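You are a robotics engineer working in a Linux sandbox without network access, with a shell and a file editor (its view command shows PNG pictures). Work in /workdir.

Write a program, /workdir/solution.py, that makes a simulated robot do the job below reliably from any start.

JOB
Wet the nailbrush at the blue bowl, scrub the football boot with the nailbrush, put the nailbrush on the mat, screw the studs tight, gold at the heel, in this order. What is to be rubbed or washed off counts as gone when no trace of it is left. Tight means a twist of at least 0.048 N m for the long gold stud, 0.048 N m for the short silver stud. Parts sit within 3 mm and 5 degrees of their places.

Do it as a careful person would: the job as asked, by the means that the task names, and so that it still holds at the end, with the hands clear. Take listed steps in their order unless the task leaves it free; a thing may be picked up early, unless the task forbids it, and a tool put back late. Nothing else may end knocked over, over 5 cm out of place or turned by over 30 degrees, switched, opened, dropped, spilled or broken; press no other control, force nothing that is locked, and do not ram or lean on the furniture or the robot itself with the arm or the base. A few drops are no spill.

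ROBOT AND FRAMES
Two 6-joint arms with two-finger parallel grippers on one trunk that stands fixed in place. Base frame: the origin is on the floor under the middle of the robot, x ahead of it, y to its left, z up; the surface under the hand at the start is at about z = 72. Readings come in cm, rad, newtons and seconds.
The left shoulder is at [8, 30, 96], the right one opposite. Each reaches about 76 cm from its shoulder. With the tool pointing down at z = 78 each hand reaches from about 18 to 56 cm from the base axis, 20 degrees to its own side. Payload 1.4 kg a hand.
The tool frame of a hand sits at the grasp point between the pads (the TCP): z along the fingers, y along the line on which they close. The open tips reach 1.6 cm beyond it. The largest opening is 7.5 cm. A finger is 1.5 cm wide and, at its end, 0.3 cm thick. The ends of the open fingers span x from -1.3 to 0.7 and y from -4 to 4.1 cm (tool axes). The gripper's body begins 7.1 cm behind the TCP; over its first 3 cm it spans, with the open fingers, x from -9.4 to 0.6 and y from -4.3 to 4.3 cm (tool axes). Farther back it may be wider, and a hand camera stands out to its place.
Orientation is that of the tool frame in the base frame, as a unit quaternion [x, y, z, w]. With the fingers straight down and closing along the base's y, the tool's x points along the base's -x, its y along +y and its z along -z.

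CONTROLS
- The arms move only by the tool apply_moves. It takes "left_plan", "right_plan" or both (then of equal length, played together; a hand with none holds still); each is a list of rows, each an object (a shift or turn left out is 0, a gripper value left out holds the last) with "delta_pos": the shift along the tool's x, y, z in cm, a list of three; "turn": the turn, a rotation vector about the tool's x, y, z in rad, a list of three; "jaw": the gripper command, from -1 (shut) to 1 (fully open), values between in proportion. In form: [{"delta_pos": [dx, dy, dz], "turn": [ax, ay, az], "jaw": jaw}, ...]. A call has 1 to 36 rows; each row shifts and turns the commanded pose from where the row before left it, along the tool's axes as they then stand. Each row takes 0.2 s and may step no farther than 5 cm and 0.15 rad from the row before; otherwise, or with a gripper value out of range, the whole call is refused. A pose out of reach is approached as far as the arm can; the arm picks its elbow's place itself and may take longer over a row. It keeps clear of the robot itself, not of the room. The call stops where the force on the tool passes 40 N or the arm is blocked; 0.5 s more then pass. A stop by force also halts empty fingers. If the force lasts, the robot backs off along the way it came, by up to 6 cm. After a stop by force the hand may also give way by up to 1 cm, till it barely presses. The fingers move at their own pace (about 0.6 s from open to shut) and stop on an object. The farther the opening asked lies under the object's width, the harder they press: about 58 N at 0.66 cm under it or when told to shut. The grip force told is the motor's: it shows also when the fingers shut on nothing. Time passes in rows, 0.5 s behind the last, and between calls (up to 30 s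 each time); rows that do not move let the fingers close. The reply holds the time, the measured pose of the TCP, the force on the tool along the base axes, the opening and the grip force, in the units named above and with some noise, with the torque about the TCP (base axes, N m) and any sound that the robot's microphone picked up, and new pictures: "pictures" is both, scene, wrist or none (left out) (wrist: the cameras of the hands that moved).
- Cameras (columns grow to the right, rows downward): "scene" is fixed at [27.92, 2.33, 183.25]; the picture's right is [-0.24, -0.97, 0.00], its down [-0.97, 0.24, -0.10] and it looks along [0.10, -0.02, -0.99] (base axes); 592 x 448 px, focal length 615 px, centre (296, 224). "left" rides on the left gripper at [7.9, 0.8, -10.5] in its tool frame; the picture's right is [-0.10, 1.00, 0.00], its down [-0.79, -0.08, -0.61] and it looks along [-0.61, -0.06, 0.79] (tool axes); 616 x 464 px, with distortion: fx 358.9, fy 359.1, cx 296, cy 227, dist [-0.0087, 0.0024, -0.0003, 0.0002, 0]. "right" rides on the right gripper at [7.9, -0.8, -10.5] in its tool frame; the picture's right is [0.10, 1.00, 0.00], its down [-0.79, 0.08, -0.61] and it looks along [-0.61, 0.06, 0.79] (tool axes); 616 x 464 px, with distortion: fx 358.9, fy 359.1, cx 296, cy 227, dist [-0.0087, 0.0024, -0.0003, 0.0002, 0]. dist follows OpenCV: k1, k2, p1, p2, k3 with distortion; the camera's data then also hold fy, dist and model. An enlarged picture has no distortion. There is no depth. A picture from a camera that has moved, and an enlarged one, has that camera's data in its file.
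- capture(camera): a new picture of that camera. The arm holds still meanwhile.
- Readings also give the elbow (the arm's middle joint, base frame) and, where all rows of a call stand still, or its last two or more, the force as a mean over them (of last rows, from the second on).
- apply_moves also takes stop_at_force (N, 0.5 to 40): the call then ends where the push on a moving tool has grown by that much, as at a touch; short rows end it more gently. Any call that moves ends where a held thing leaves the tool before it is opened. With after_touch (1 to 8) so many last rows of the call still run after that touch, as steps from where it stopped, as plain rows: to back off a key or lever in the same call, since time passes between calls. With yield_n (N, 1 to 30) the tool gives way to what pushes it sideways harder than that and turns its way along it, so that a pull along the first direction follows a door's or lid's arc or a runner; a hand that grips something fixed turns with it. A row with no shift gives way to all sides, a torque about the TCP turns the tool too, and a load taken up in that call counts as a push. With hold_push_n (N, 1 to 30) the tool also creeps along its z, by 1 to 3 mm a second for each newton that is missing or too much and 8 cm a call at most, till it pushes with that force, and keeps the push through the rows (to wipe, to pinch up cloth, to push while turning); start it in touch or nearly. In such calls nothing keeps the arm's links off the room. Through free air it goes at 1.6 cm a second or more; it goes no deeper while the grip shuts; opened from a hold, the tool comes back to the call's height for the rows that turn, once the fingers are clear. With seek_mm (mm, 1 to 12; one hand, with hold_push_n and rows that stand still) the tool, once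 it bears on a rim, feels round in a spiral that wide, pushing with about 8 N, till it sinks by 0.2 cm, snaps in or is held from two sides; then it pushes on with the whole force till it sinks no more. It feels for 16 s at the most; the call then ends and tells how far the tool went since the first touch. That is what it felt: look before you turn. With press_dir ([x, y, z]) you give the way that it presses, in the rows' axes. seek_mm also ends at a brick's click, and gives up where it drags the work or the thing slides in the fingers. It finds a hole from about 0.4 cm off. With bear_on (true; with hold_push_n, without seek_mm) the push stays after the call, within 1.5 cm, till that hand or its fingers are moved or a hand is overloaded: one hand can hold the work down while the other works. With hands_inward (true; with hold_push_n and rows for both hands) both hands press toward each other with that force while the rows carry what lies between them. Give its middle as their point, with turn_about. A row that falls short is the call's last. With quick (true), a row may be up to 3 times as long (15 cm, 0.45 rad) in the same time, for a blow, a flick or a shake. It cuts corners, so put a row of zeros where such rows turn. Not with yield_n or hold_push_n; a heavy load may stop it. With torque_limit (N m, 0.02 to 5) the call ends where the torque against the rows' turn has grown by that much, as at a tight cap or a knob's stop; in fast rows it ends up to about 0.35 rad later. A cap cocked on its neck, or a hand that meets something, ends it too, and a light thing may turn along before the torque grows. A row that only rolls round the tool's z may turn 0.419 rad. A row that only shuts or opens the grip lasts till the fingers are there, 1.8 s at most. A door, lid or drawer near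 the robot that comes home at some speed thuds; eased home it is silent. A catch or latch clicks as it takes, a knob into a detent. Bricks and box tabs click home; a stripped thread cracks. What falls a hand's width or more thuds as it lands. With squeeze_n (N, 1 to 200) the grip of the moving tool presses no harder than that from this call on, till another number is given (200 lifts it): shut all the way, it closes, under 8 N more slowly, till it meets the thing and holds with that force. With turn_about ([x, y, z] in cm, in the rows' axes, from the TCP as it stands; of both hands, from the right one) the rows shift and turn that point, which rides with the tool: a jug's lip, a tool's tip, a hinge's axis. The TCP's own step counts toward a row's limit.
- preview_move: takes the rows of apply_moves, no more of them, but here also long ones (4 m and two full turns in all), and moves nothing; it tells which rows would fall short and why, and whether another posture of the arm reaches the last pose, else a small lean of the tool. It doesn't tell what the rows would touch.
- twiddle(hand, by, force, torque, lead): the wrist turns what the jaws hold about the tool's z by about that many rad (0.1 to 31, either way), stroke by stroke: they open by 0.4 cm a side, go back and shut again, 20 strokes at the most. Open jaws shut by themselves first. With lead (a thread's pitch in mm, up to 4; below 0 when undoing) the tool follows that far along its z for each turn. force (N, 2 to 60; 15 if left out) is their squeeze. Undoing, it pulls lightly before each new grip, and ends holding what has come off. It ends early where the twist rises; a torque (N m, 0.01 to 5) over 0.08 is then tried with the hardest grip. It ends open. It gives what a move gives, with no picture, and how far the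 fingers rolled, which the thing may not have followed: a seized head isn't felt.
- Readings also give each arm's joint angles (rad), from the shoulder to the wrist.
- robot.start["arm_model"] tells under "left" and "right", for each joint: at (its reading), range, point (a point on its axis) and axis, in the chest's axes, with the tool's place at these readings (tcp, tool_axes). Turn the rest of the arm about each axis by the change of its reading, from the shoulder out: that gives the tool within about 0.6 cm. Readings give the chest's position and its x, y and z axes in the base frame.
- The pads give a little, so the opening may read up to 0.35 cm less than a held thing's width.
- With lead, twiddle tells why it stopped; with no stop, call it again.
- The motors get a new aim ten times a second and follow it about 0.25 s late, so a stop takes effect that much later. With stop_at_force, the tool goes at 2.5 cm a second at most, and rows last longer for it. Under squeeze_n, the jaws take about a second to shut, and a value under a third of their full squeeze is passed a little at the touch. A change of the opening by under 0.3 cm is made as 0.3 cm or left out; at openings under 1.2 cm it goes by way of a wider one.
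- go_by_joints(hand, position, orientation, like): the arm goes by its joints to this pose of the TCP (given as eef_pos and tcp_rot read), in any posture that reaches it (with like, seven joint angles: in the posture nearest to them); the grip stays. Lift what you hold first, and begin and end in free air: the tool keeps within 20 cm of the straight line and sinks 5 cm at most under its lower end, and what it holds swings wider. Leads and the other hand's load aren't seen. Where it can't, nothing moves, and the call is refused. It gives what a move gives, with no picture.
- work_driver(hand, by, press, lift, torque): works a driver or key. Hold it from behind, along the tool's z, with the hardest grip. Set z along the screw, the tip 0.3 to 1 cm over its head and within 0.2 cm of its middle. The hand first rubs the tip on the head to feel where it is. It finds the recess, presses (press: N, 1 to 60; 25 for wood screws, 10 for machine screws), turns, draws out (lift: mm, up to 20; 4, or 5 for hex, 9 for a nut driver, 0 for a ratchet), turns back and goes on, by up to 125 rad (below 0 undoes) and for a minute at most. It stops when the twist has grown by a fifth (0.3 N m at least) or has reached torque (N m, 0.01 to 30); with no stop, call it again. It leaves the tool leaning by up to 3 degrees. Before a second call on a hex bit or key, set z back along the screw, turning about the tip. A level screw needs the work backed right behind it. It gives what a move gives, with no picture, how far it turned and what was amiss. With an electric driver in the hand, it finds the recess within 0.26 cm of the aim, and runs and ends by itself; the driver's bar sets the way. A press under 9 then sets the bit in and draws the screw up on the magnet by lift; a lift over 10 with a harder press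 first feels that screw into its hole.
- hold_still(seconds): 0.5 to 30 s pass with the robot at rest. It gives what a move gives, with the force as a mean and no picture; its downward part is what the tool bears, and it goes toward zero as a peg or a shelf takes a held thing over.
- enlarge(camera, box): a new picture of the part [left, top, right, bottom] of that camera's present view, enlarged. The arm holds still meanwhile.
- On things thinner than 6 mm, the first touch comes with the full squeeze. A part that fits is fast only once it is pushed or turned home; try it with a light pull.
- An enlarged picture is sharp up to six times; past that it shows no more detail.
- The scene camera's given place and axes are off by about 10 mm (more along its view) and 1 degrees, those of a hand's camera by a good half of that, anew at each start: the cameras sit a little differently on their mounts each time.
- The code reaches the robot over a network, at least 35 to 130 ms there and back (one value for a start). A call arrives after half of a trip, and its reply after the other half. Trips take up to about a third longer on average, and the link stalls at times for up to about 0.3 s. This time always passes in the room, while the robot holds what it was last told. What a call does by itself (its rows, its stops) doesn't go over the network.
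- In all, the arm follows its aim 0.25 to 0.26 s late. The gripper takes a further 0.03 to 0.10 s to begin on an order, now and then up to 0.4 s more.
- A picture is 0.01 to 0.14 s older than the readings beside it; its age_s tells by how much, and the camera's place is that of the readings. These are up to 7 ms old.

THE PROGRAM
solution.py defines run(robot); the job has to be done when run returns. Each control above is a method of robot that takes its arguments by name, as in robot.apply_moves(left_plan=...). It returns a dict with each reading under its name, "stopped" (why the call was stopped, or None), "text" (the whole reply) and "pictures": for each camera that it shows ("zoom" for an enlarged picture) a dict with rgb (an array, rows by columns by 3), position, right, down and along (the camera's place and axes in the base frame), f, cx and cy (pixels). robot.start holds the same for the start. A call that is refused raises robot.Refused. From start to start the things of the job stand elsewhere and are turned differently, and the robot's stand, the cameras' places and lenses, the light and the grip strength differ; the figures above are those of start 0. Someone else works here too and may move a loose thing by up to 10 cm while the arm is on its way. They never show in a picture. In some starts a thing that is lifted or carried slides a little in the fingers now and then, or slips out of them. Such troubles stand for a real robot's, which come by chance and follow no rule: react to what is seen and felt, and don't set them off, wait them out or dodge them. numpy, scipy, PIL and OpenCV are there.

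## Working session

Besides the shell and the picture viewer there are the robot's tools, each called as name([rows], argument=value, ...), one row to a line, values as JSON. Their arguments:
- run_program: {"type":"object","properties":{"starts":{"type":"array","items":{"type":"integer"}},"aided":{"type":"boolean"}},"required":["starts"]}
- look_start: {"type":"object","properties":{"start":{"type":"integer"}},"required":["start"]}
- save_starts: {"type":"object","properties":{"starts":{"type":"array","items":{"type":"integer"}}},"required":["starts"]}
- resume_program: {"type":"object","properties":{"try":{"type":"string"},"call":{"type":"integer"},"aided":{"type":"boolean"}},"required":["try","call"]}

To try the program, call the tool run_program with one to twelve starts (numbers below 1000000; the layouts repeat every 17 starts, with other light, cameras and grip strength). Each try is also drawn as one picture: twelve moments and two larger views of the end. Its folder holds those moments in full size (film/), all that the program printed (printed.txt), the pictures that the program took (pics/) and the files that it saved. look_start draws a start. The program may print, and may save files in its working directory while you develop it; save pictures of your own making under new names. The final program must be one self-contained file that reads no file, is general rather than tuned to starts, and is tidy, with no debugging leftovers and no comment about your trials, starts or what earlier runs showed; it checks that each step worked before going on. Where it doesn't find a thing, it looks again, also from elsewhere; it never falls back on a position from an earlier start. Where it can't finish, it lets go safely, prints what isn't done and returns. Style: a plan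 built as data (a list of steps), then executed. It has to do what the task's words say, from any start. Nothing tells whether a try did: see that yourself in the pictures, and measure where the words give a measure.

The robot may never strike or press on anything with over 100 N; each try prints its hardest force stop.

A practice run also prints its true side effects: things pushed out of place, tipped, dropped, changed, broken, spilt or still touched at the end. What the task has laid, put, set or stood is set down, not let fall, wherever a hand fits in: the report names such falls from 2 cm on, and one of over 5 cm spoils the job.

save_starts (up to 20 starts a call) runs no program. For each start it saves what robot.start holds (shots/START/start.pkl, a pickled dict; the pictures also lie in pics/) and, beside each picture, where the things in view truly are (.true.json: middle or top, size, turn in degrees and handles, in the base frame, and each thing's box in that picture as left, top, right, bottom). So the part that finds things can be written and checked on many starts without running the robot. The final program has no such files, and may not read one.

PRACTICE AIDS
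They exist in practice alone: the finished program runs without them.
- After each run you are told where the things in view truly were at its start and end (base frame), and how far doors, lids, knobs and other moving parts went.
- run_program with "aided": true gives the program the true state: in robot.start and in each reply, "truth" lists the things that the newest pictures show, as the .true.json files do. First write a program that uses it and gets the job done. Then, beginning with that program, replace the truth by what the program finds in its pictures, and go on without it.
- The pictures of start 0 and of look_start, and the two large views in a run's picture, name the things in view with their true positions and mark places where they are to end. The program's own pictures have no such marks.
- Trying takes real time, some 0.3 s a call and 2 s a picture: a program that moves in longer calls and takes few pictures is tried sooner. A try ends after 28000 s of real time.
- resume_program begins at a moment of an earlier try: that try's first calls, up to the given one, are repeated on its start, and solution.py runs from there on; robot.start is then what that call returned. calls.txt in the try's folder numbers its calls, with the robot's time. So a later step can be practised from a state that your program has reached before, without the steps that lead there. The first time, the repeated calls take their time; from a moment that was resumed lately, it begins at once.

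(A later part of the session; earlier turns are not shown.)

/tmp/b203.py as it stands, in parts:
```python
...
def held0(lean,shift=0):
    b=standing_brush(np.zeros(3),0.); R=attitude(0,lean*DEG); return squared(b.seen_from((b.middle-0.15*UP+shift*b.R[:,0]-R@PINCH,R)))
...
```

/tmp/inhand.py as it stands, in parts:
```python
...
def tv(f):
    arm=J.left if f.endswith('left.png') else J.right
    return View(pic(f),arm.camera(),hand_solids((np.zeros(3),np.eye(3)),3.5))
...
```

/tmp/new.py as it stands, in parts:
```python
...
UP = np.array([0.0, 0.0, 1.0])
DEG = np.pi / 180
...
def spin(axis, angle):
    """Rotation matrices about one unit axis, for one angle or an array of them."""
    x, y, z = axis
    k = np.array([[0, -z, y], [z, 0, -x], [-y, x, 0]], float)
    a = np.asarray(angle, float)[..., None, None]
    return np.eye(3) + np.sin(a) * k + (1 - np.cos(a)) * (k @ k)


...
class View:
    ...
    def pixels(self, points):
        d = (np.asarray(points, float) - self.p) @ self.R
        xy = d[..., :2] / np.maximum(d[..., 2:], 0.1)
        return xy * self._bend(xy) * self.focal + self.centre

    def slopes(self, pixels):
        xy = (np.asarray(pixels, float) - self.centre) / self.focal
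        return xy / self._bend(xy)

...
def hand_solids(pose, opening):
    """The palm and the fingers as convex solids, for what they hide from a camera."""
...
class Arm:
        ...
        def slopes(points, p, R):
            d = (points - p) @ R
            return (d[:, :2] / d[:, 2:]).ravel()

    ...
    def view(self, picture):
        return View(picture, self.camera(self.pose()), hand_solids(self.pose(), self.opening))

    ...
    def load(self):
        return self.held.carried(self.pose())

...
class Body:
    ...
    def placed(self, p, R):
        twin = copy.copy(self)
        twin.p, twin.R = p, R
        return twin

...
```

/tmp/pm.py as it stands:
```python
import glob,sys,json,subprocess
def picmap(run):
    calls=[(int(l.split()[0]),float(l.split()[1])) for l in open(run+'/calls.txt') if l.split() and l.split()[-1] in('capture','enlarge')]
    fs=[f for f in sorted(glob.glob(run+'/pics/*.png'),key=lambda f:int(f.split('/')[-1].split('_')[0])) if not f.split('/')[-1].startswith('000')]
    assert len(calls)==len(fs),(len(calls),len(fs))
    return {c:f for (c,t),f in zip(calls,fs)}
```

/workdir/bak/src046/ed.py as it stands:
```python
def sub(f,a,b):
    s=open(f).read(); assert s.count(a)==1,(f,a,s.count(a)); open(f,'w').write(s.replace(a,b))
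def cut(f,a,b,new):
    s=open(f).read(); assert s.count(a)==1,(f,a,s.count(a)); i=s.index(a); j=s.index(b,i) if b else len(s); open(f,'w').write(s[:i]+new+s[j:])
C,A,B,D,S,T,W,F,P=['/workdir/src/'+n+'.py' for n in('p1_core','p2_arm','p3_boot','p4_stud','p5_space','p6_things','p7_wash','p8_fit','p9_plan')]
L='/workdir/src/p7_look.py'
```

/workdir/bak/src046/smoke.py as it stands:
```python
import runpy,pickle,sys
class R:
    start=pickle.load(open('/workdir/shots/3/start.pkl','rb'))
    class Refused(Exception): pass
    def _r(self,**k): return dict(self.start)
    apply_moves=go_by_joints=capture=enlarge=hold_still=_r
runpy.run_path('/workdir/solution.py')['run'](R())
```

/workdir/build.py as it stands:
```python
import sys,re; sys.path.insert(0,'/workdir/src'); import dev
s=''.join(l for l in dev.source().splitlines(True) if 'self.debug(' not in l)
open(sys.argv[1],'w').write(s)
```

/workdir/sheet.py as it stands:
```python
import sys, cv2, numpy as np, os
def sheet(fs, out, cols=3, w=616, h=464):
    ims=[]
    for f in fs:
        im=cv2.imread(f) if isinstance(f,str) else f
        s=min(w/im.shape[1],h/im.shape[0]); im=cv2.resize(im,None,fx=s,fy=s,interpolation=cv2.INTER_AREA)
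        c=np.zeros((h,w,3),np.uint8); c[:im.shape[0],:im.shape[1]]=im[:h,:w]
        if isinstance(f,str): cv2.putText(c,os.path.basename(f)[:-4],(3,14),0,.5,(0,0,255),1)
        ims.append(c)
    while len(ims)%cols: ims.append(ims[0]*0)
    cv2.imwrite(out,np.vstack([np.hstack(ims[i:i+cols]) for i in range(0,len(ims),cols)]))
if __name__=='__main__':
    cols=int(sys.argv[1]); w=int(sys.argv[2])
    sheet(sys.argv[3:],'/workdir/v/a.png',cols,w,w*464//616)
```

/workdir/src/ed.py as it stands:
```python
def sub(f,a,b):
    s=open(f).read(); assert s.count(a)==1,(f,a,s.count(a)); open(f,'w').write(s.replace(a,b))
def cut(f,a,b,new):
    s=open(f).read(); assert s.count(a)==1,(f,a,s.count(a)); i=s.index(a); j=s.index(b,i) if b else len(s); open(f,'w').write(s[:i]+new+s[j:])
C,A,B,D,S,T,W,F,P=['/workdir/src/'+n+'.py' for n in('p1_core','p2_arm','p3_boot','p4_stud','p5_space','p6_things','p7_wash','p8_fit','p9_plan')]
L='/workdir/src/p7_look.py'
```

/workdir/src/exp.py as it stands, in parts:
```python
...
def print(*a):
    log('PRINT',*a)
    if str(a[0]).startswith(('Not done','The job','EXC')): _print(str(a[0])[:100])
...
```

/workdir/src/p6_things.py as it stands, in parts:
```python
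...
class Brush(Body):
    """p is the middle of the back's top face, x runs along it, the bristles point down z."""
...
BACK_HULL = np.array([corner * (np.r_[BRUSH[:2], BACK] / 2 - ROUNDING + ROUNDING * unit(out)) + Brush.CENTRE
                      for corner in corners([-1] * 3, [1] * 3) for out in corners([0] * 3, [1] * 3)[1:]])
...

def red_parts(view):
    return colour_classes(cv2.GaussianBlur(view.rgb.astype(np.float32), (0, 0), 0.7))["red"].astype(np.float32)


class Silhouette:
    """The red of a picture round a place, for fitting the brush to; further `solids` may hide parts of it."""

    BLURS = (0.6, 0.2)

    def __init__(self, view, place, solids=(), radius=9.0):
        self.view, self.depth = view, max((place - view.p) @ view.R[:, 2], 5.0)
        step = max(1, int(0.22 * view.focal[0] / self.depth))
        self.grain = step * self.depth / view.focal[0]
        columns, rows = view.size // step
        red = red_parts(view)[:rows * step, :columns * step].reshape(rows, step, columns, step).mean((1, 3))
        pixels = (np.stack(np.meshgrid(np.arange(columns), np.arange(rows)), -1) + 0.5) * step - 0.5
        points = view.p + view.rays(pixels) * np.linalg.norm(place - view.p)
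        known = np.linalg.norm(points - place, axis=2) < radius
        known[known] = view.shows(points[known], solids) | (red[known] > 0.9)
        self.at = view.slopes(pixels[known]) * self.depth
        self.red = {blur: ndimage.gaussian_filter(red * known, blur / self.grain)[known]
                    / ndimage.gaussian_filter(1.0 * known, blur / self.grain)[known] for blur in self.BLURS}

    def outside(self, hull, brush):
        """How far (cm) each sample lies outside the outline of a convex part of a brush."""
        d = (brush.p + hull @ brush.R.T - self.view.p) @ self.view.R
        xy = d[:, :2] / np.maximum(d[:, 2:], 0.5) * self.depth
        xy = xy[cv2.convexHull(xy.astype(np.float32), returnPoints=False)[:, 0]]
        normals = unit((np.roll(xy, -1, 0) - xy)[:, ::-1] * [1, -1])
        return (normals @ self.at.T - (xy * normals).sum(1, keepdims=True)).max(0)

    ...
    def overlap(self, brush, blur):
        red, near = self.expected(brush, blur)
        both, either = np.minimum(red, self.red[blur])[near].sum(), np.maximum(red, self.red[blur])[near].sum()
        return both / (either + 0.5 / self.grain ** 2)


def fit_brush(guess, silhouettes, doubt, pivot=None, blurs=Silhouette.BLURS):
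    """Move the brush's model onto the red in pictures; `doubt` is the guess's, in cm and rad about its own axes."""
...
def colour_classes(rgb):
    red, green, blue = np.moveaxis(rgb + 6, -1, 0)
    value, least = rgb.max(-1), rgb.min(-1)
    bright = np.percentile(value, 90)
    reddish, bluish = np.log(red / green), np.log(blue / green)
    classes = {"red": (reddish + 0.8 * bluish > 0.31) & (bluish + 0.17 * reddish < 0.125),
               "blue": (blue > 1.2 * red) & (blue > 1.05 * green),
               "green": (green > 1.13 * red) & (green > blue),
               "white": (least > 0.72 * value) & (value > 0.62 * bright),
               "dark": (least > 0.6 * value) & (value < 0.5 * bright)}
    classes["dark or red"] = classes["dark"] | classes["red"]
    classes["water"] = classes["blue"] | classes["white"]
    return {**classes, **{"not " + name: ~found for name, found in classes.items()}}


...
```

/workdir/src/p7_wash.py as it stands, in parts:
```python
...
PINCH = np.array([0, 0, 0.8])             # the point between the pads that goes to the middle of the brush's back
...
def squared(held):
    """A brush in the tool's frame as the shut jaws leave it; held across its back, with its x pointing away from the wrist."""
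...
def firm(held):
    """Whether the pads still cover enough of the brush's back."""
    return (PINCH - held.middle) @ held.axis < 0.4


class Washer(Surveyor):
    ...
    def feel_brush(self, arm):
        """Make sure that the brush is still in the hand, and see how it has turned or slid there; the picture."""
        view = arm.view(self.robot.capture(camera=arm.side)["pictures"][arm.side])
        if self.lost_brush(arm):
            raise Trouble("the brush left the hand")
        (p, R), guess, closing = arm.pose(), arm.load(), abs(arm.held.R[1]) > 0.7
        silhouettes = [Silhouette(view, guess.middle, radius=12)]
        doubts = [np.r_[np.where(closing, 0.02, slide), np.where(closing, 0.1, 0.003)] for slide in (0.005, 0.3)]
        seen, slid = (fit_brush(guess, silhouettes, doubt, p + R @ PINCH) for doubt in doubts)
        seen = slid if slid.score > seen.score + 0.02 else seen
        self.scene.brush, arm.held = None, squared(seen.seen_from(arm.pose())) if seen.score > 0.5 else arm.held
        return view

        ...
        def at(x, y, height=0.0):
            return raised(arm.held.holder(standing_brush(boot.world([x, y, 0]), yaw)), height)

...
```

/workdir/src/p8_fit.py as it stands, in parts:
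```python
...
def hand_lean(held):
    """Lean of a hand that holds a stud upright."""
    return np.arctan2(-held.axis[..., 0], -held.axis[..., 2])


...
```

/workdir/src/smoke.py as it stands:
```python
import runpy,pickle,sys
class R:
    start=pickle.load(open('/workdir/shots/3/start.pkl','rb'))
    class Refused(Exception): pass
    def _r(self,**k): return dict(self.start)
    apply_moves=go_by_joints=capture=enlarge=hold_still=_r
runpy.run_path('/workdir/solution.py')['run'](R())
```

View /workdir/v/a.png

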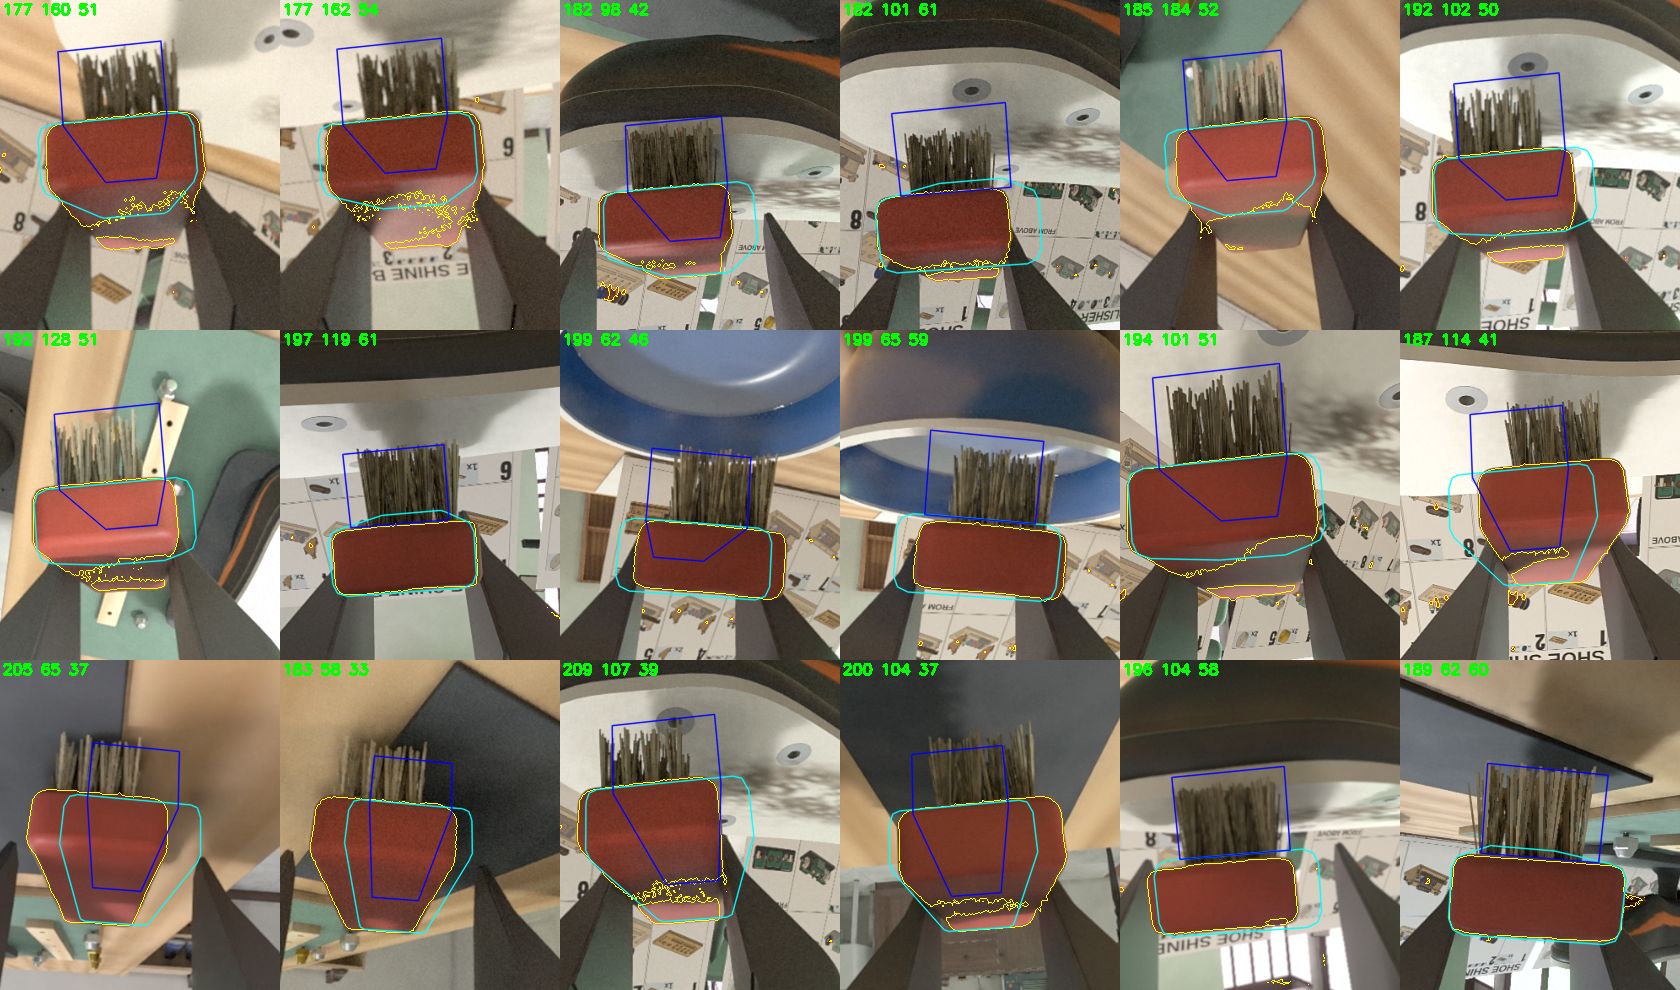

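```bash
cd /workdir; python3 - <<'E'
exec(open('/workdir/src/ed.py').read())
T='/workdir/src/p6_things.py'; W='/workdir/src/p7_wash.py'
sub(T,'''def red_parts(view):
    return colour_classes(cv2.GaussianBlur(view.rgb.astype(np.float32), (0, 0), 0.7))["red"].astype(np.float32)
''','''def red_parts(view, shade="red"):
    return colour_classes(cv2.GaussianBlur(view.rgb.astype(np.float32), (0, 0), 0.7))[shade].astype(np.float32)
''')
sub(T,'''    """The red of a picture round a place, for fitting the brush to; further `solids` may hide parts of it."""
''','''    """The red of a picture round a place, for fitting the brush to; further `solids` may hide parts of it.

    The glossy back mirrors the hand, so dull patches tell nothing where a `guess` has the back.
    """
''')
sub(T,"def __init__(self, view, place, solids=(), radius=9.0):","def __init__(self, view, place, solids=(), radius=9.0, guess=None):")
sub(T,'''        red = red_parts(view)[:rows * step, :columns * step].reshape(rows, step, columns, step).mean((1, 3))
''','''        red, dull = (red_parts(view, shade)[:rows * step, :columns * step].reshape(rows, step, columns, step).mean((1, 3))
                     for shade in ("red", "dull"))
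''')
sub(T,'''        self.at = view.slopes(pixels[known]) * self.depth
''','''        self.at = view.slopes(pixels[known]) * self.depth
        if guess:
            telling = (dull[known] < 0.5) | (self.outside(BACK_HULL, guess) > 0)
            known[known.copy()], self.at = telling, self.at[telling]
''')
sub(T,'''    classes["water"] =''','''    classes["dull"] = (classes["dark"] | (reddish + 0.8 * bluish > 0.08)) & ~classes["red"]
    classes["water"] =''')
sub(W,"Silhouette(view, guess.middle, radius=12)","Silhouette(view, guess.middle, radius=12, guess=guess)")
E
cd /tmp; cat > /tmp/ih3.py <<'E'
exec(open('/tmp/inhand.py').read().rsplit("\nif __name__",1)[0])
res=pickle.load(open('/tmp/inhand.pkl','rb'))
def feel2(v,guess,new):
    closing=abs(guess.R[1])>0.7
    sil=[Silhouette(v,guess.middle,radius=12,guess=guess if new else None)]
    doubts=[np.r_[np.where(closing,0.02,slide),np.where(closing,0.1,0.003)] for slide in (0.005,0.3)]
    seen,slid=(fit_brush(guess,sil,d,PINCH) for d in doubts)
    s=slid if slid.score>seen.score+.02 else seen
    return squared(s) if s.score>.5 else guess
def seqs(o):
    out=[]
    for e in o:
        if out and out[-1][-1][0][-8:]==e[0][-8:]: out[-1].append(e)
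        else: out.append([e])
    return [s for s in out if len(s)>4]
def job(s):
    lean0=5*round(hand_lean(Brush(*s[0][3:]))/DEG/5)
    s=s[2:16]
    v=tv(s[0][0]); g=squared(Brush(*s[0][3:]))
    g=max((held0(lean0,k) for k in (0,-1.5,-3,-4)),key=lambda b:Silhouette(v,g.middle,radius=12).overlap(b,.6))
    b=fit_brush(g,[Silhouette(v,g.middle,radius=12,guess=g)],(.2,.5,.2,.003,.003,.003),PINCH); off=b.p-g.p
    views=[tv(e[0]) for e in s]
    for v in views: v.p=v.p-off
    out='%s %s %d'%(s[0][0].split('/')[3][-3:],s[0][0][-8],lean0)
    for new in (0,1):
        h=g; L=[]
        for v in views: h=feel2(v,h,new); L.append('%.0f%s'%(hand_lean(h)/DEG,'' if firm(h) else '*'))
        out+='\n     '+' '.join(L)+'  s%.2f'%h.score
    return out
if __name__=='__main__':
    import multiprocessing as mp
    S=[s for o in res for s in seqs(o) if s[0][0].split('/')[3][-3:] in sys.argv[1:]]
    if '203' in sys.argv:
        o=[o for o in res if '203' in o[0][0].split('/')[3]][0]
        S.append(o[:2]+[('/workdir/runs/046_start203/pics/%03d_right.png'%n,*o[1][1:]) for n in (59,62,63,67,69,70,73,75,76,79,81,82,85)])
    with mp.Pool(2) as p:
        for r in p.imap(job,S): print(r)
E
time python3 /tmp/ih3.py 203 177 182 185 192 194 197 199 209 200 181 198 212 202 196
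```

```text
177 i 40
     40 40 40 40 42 42 56*  s0.81
     40 40 40 40 42 42 42  s0.91
177 l 40
     40 40 40 40 40 40 40 51* 51* 58* 59* 57* 64* 64*  s0.90
     40 40 40 40 40 40 40 40 40 49 49 49 55 55  s0.92
177 i 45
     45 45 48 48  s0.86
     45 45 45 45  s0.93
181 i 30
     30 30 30 30 35 35 34*  s0.95
     30 30 30 30 34 35 34*  s0.95
181 l 35
     35 35 35 35 34 34 34 34 34 34  s0.95
     35 35 35 35 34 34 34 34 34 34  s0.95
182 i 50
     50 50 49 50 50 50 50  s0.92
     50 50 49 50 50 50 50  s0.92
182 l 45
     40 40 40 41 42 41 42 41 42 43 43 43 43  s0.86
     40 40 39 41 41 41 42 42 42 43 43 43 42  s0.91
185 i 35
     35 35 35 35 35 35 35  s0.78
     35 35 35 35 35 35 36  s0.94
185 l 40
     40 40 40 40 40 40 39 39 39 38 52* 40 40* 40  s0.94
     40 40 40 40 40 40 39 41 41 40 43 40 36* 40  s0.94
192 i 30
     30 30 30 31 31 31 31  s0.85
     30 30 30 30 30 30 31  s0.93
192 l 40
     40 40 40 40 40 40 40 40 40 40 40 43 40  s0.90
     40 40 39 40 40 40 40 40 40 40 40 41 41  s0.91
194 i 40
     40 40 39 39 38* 38*  s0.94
     40 40 39 39 38* 38*  s0.95
194 l 40
     50* 50* 50* 57* 57* 57* 61* 61* 61*  s0.90
     41 41 41 48 48 48 52 53 52  s0.92
194 i 45
     45 45 47 46  s0.93
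     45 45 46 46  s0.94
196 i 50
     49 49 49 49 49 49 49  s0.92
     49 49 49 49 49 49 49  s0.92
196 l 50
     48 48 49 52 52 51 54 54 53  s0.83
     48 48 49 52 52 51 54 54 54  s0.86
196 i 45
     46 46 48 48  s0.93
     46 46 47 47  s0.92
197 i 45
     45 45 44 44 44 44 44  s0.88
     45 45 44 44 44 44 44  s0.94
197 l 55
     55 55 55 57 52 51 51 51 51 51  s0.91
     55 55 55 56 52 51 51 51 51 51  s0.91
198 i 30
     30 30 30 31 33 34 34  s0.88
     30 30 30 31 33 34 34  s0.92
198 l 40
     40 40 40 38* 38* 36* 36* 35* 34* 34 35 35 34 34  s0.93
     40 40 40 38* 38* 36* 36* 35* 34* 34 34 35 34 34  s0.94
199 i 50
     49 49 49 49 49 49 49  s0.92
     49 49 49 49 49 49 49  s0.92
199 l 35
     35 35 35 35 35 36 36 36 36 33  s0.95
     35 35 35 35 35 35 36 36 36 33  s0.95
200 i 40
     40 40 40 40 40 40 40  s0.95
     40 40 40 40 40 40 40  s0.95
200 l 35
     39 39 39 39 39 39 39 39 39 39  s0.90
     38 38 38 39 39 39 39 39 39 39  s0.93
202 i 40
     40 40 40 39 40 40 40  s0.89
     40 40 40 39 39 39 40  s0.93
202 l 40
     41 41 41 42 42 42 42 42 42 42  s0.84
     41 40 40 41 41 41 42 42 42 42  s0.89
203 i 30
     28 27 27 27 27 27 27 27 27 27 27 28 35 35  s0.96
     29 28 28 28 28 28 28 28 28 28 28 28 36 35  s0.96
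209 i 30
     30 30 30 30 30 30 30  s0.86
     30 30 30 30 30 30 30  s0.95
209 l 40
     36 36 36 36 36 36 36 36 36 36  s0.95
     36 36 36 36 36 36 36 36 36 36  s0.95
212 i 30
     30 30 29 30 30 30 30  s0.93
     30 30 29 30 30 30 30  s0.95
212 l 40
     40 40 40 39 38* 35* 35* 34* 34* 34* 34* 34* 34* 33*  s0.95
     40 40 40 39 38* 35* 35* 34* 34* 34* 34* 34* 34* 33*  s0.95
203 i 30
     30 52* 52* 28* 49* 49* 27* 49* 49* 27* 49* 49* 27*  s0.94
     30 31 31 28* 28* 28* 28* 28* 28* 28* 28* 28* 28*  s0.94
real	0m42.303s
user	1m16.055s
sys	0m6.738s
```

```bash
cd /tmp; cat > /tmp/ih4.py <<'E'
exec(open('/tmp/ih3.py').read().rsplit("\nif __name__",1)[0])
def job(s):
    lean0=5*round(hand_lean(Brush(*s[0][3:]))/DEG/5); out='%s %s %d'%(s[0][0].split('/')[3][-3:],s[0][0][-8],lean0)
    doubt=np.r_[.4,.4,.1,.008,.008,.1]; rng=np.random.default_rng(0)
    for e in s[:2]:
        v=tv(e[0]); v.solids=hand_solids((np.zeros(3),np.eye(3)),7.5)
        g=max((held0(lean0,k) for k in (0,-1.5,-3,-4)),key=lambda b:Silhouette(v,b.middle).overlap(b,.6))
        for _ in range(2): g=fit_brush(g,[Silhouette(v,g.middle,guess=g)],np.r_[.4,.4,.4,.008,.008,.1])
        G=[g.placed(g.p+g.R@(rng.normal(size=3)*[.7,.7,.05]),g.R@spin(UP,rng.normal()*.08)) for _ in range(4)]
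        for new in (0,1):
            F=[fit_brush(h,[Silhouette(v,h.middle,guess=h if new else None)],doubt) for h in G]
            d=np.array([(f.p-g.p)@g.R for f in F]); out+=' | %s %.2f %.2f s%.2f'%('on'[new],*np.abs(d).max(0)[:2],min(f.score for f in F))
    return out
if __name__=='__main__':
    import multiprocessing as mp
    S=[s for o in res for s in seqs(o) if s[0][0].split('/')[3][-3:] in sys.argv[1:]]
    with mp.Pool(2) as p:
        for r in p.imap(job,S): print(r)
E
time python3 /tmp/ih4.py 203 177 182 185 192 194 199 209 200 212 205
```

```text
177 i 40 | o 0.11 0.02 s0.94 | n 0.15 0.03 s0.94 | o 0.04 0.05 s0.94 | n 0.09 0.05 s0.94
177 l 40 | o 0.07 0.04 s0.94 | n 0.12 0.04 s0.94 | o 0.08 0.03 s0.91 | n 0.07 0.07 s0.93
177 i 45 | o 0.14 0.04 s0.93 | n 0.16 0.05 s0.93 | o 0.08 0.10 s0.94 | n 0.05 0.10 s0.93
182 i 50 | o 0.23 0.20 s0.92 | n 0.29 0.21 s0.91 | o 0.06 0.54 s0.92 | n 0.06 0.54 s0.92
182 l 45 | o 0.10 0.07 s0.88 | n 0.15 0.07 s0.89 | o 0.13 0.07 s0.90 | n 0.11 0.12 s0.90
185 i 35 | o 0.05 0.01 s0.96 | n 0.12 0.04 s0.96 | o 0.06 0.03 s0.96 | n 0.10 0.04 s0.96
185 l 40 | o 0.09 0.03 s0.95 | n 0.14 0.03 s0.94 | o 0.06 0.02 s0.95 | n 0.09 0.06 s0.95
192 i 30 | o 0.03 0.01 s0.96 | n 0.11 0.05 s0.96 | o 0.07 0.01 s0.96 | n 0.10 0.03 s0.96
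192 l 40 | o 0.07 0.07 s0.93 | n 0.16 0.07 s0.93 | o 0.08 0.05 s0.93 | n 0.07 0.09 s0.93
194 i 40 | o 0.09 0.03 s0.94 | n 0.15 0.04 s0.94 | o 0.03 0.05 s0.94 | n 0.08 0.05 s0.94
194 l 40 | o 0.14 0.32 s0.80 | n 0.11 0.27 s0.87 | o 0.14 0.32 s0.83 | n 0.13 0.27 s0.91
194 i 45 | o 0.11 0.05 s0.94 | n 0.13 0.06 s0.94 | o 0.05 0.11 s0.94 | n 0.04 0.11 s0.93
199 i 50 | o 0.24 0.24 s0.91 | n 0.28 0.28 s0.91 | o 0.10 0.54 s0.91 | n 0.10 0.54 s0.91
199 l 35 | o 0.06 0.04 s0.94 | n 0.11 0.05 s0.94 | o 0.05 0.02 s0.95 | n 0.07 0.08 s0.95
200 i 40 | o 0.09 0.02 s0.95 | n 0.16 0.03 s0.95 | o 0.04 0.04 s0.96 | n 0.09 0.05 s0.96
200 l 35 | o 0.08 0.05 s0.94 | n 0.21 0.10 s0.93 | o 0.04 0.05 s0.94 | n 0.11 0.15 s0.94
203 i 30 | o 0.05 0.01 s0.90 | n 0.09 0.05 s0.95 | o 0.05 0.06 s0.90 | n 0.11 0.07 s0.92
205 i 35 | o 0.08 0.02 s0.96 | n 0.15 0.03 s0.95 | o 0.05 0.02 s0.96 | n 0.13 0.02 s0.96
205 l 35 | o 0.06 0.02 s0.95 | n 0.11 0.06 s0.94 | o 0.05 0.02 s0.95 | n 0.08 0.08 s0.94
209 i 30 | o 0.04 0.02 s0.96 | n 0.08 0.05 s0.96 | o 0.02 0.02 s0.97 | n 0.10 0.03 s0.96
209 l 40 | o 0.19 0.09 s0.89 | n 0.18 0.09 s0.90 | o 0.24 0.09 s0.91 | n 0.12 0.06 s0.91
212 i 30 | o 0.03 0.01 s0.96 | n 0.08 0.04 s0.96 | o 0.02 0.02 s0.96 | n 0.06 0.04 s0.96
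212 l 40 | o 0.09 0.02 s0.95 | n 0.19 0.03 s0.94 | o 0.07 0.03 s0.93 | n 0.07 0.05 s0.94
real	0m29.332s
user	0m50.445s
sys	0m4.665s
```

```bash
cd /workdir; python3 /tmp/soles.py 046; cp v/a.png v/soles.png; ls runs/046_start211/pics | tail -8; F=$(ls runs/046_start211/pics/*_right.png | sort -t/ -k4 -n | tail -3); G=$(ls runs/046_start206/pics/*_right.png | sort -t/ -k4 -n | tail -1); python3 sheet.py 4 400 $F $G
```

```text
960_zoom.json
960_zoom.png
971_zoom.json
971_zoom.png
982_zoom.json
982_zoom.png
994_zoom.json
994_zoom.pngTraceback (most recent call last):
  File "/tmp/soles.py", line 19, in <module>
    im=best[1].copy(); cv2.putText(im,'%d t%.0f'%(n,times[best[2]]),(4,22),0,.7,(255,0,0),2); ims.append(cv2.resize(im,None,fx=.8,fy=.8,interpolation=cv2.INTER_AREA))
       ~~~~^^^
TypeError: 'NoneType' object is not subscriptable
```

View /workdir/v/soles.png

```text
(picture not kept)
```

View /workdir/v/a.png

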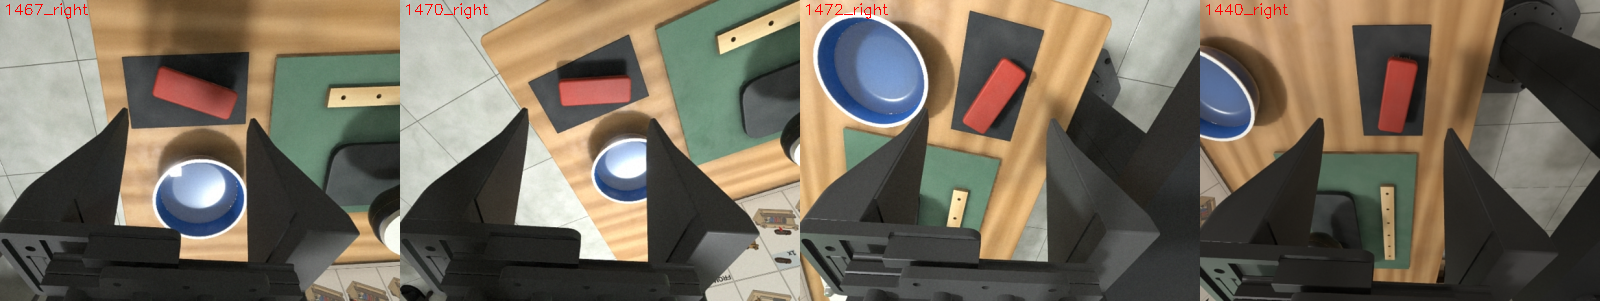

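```bash
cd /workdir; sed -i 's/^    im=best\[1\].copy()/    if best is None: continue\n    im=best[1].copy()/' /tmp/soles.py; python3 /tmp/soles.py 046; cat /tmp/seq.py; grep -n "" runs/046_start205/printed.txt; python3 /tmp/seq.py runs/046_start205 850 1350 | cut -c1-2500
```

```text
import sys
exec(open('/tmp/pm.py').read())
run=sys.argv[1]; t0=float(sys.argv[2]); t1=float(sys.argv[3]) if len(sys.argv)>3 else 1e9
M=picmap(run)
L=[l.split() for l in open(run+'/calls.txt')]; L=[l for l in L if l and l[0].isdigit()]
s=''
for b in L:
    if t0<float(b[1])<t1:
        n=M[int(b[0])].split('/')[-1].split('_')[0] if int(b[0]) in M else ''
        s+={'apply_moves':'m','enlarge':'E'+n+' ','capture':'C'+n+' ','go_by_joints':'\nJ[%s %s]'%(b[0],b[1])}.get(b[3],b[3])
print(s)
1:screw a silver stud tight in the near toe socket: the stud does not get tight
2:screw a gold stud tight in the far heel socket: the stud does not get tight
3:The job is done.
mmmmmmmmmm
J[432 873.2]m
J[434 875.5]E485 mmmE489 mmmmmE495 mmmmmmmmmm
J[456 912.2]m
J[458 914.2]E510 mmmE514 mmmmmE520 mmmmmmmmmmmmmmm
J[485 965.1]m
J[487 967.1]E540 mmmE544 mmmmmE550 mmmmmmmmmm
J[509 1003.1]m
J[511 1005.1]E565 mmmE569 mmmmmE575 mmmmmmmmmmmmmmmmmmmm
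J[543 1070.5]m
J[545 1072.8]E600 mmmE604 mmmmmE610 mmmmm
J[562 1095.1]m
J[564 1097.4]E619 mmmE623 mmmmmmm
J[577 1117.5]mE634 mmmmmE640 mmmE644 m
J[591 1136.0]mE648 E649 mmmE653 mmmmmmE660 mmmE664 mmmm
J[614 1166.5]E670 mmmE674 mmmmmmmmmmE686 mmmmmmmmmmE697 mmmmmmmmmmmmmmmmmmmmE719 mmmmmmmmmmmmmmmmmmmmE741 mm
```

View /workdir/v/a.png

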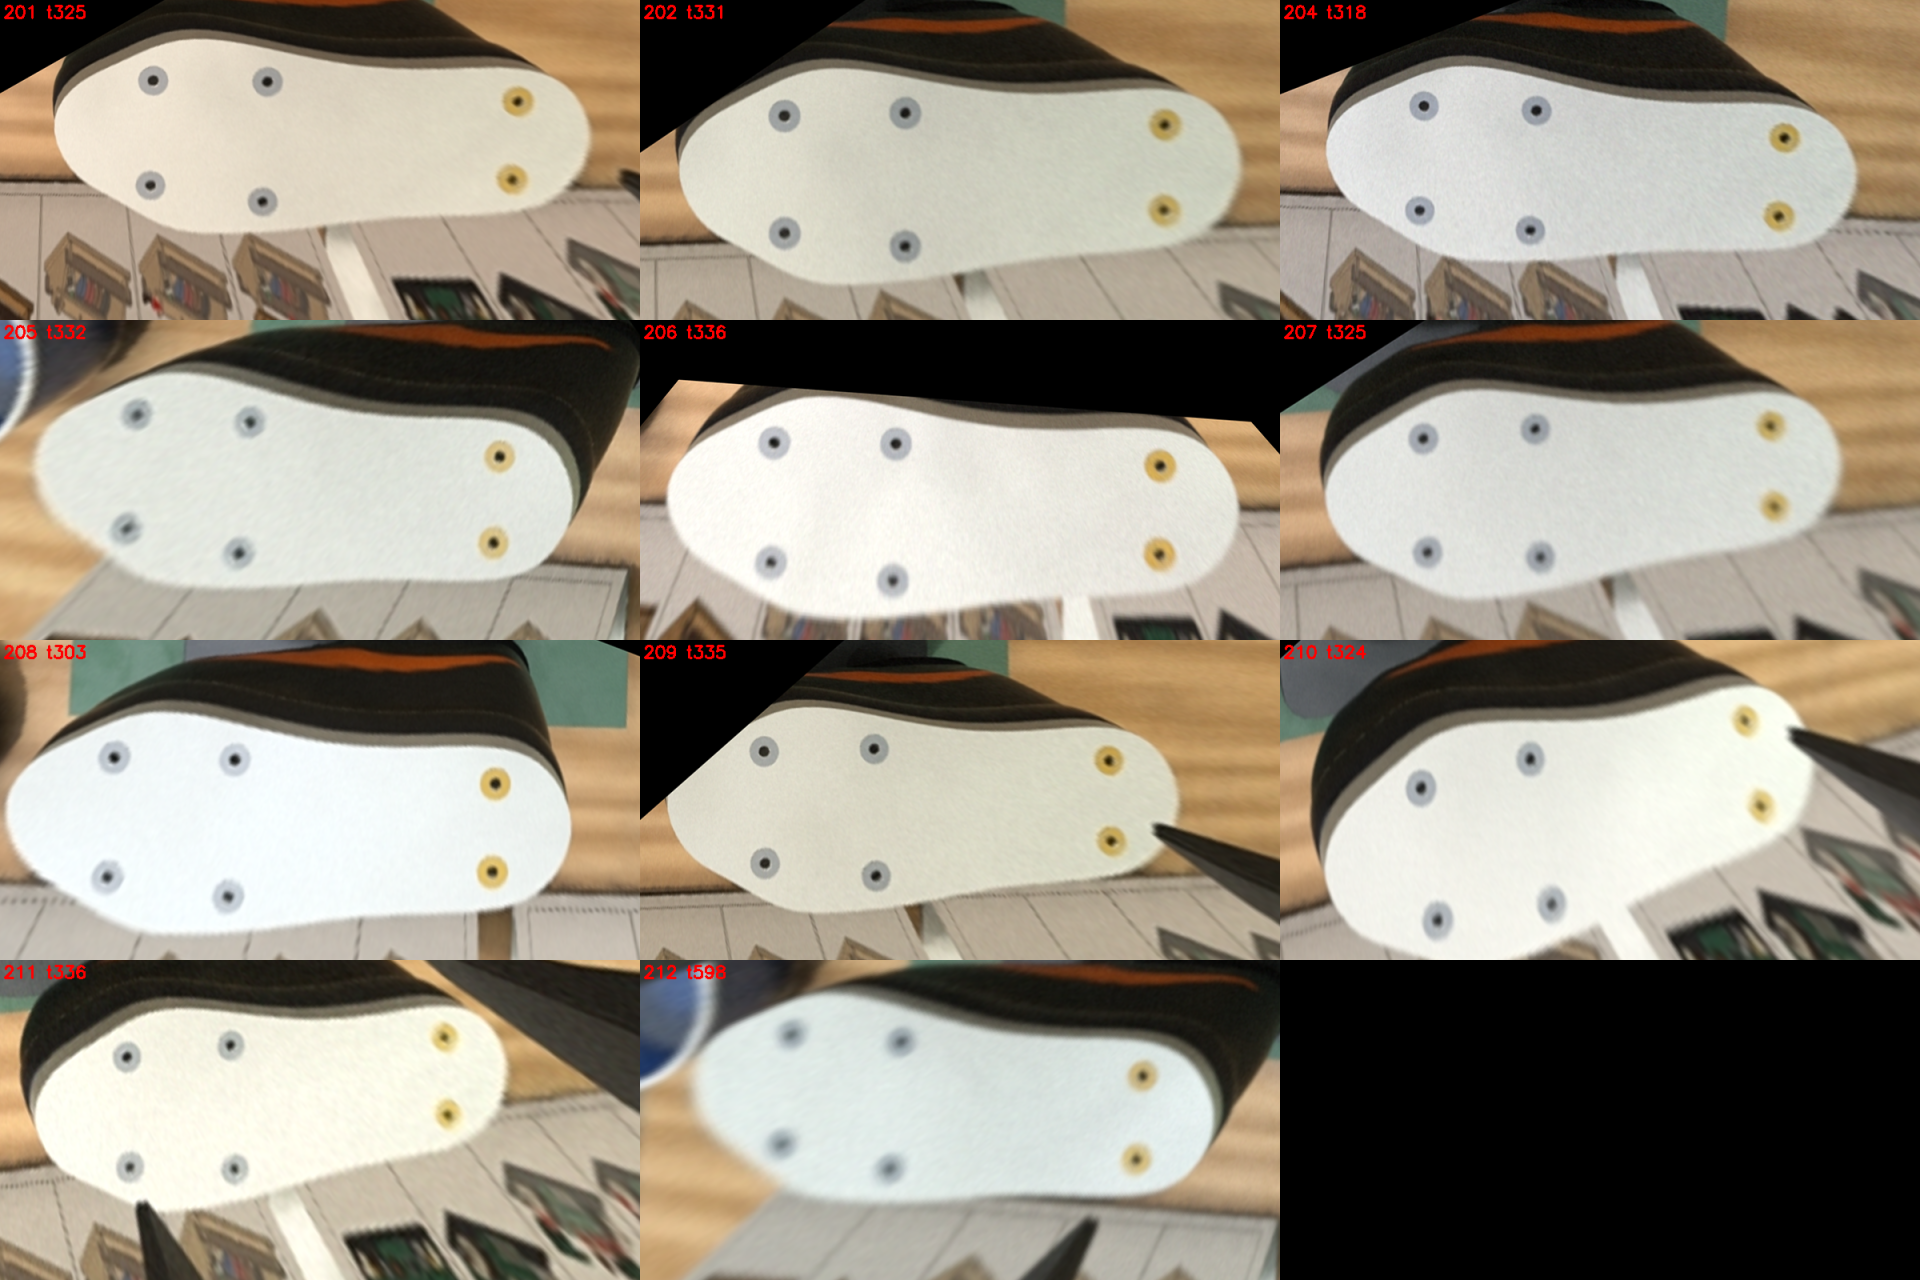

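```bash
cd /workdir; python3 build.py solution.py; python3 lint.py solution.py; diff bak/solution_046.py solution.py; (cd /tmp/start3 && timeout 100 python3 /workdir/src/smoke.py 2>&1 | tail -2 | cut -c1-150); cp solution.py bak/solution_047.py; rm -rf bak/src047; cp -r src bak/src047
```

```text
undefined set()
unused globals {'ROUNDING'}
unused methods set()
stored never read set()
unknown attrs set()
long lines 0 128
1218,1219c1218,1219
< def red_parts(view):
<     return colour_classes(cv2.GaussianBlur(view.rgb.astype(np.float32), (0, 0), 0.7))["red"].astype(np.float32)
---
> def red_parts(view, shade="red"):
>     return colour_classes(cv2.GaussianBlur(view.rgb.astype(np.float32), (0, 0), 0.7))[shade].astype(np.float32)
1223c1223,1226
<     """The red of a picture round a place, for fitting the brush to; further `solids` may hide parts of it."""
---
>     """The red of a picture round a place, for fitting the brush to; further `solids` may hide parts of it.
> 
>     The glossy back mirrors the hand, so dull patches tell nothing where a `guess` has the back.
>     """
1227c1230
<     def __init__(self, view, place, solids=(), radius=9.0):
---
>     def __init__(self, view, place, solids=(), radius=9.0, guess=None):
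1232c1235,1236
<         red = red_parts(view)[:rows * step, :columns * step].reshape(rows, step, columns, step).mean((1, 3))
---
>         red, dull = (red_parts(view, shade)[:rows * step, :columns * step].reshape(rows, step, columns, step).mean((1, 3))
>                      for shade in ("red", "dull"))
1237a1242,1244
>         if guess:
>             telling = (dull[known] < 0.5) | (self.outside(BACK_HULL, guess) > 0)
>             known[known.copy()], self.at = telling, self.at[telling]
1347a1355
>     classes["dull"] = (classes["dark"] | (reddish + 0.8 * bluish > 0.08)) & ~classes["red"]
1933c1941
<         silhouettes = [Silhouette(view, guess.middle, radius=12)]
---
>         silhouettes = [Silhouette(view, guess.middle, radius=12, guess=guess)]
clear the hands: the left arm did not get there
Not done: find the boot, the bowl, the brush and the mat; calibrate the left hand; calibrate the right hand; make sure of the mat's place; wet the bru
```

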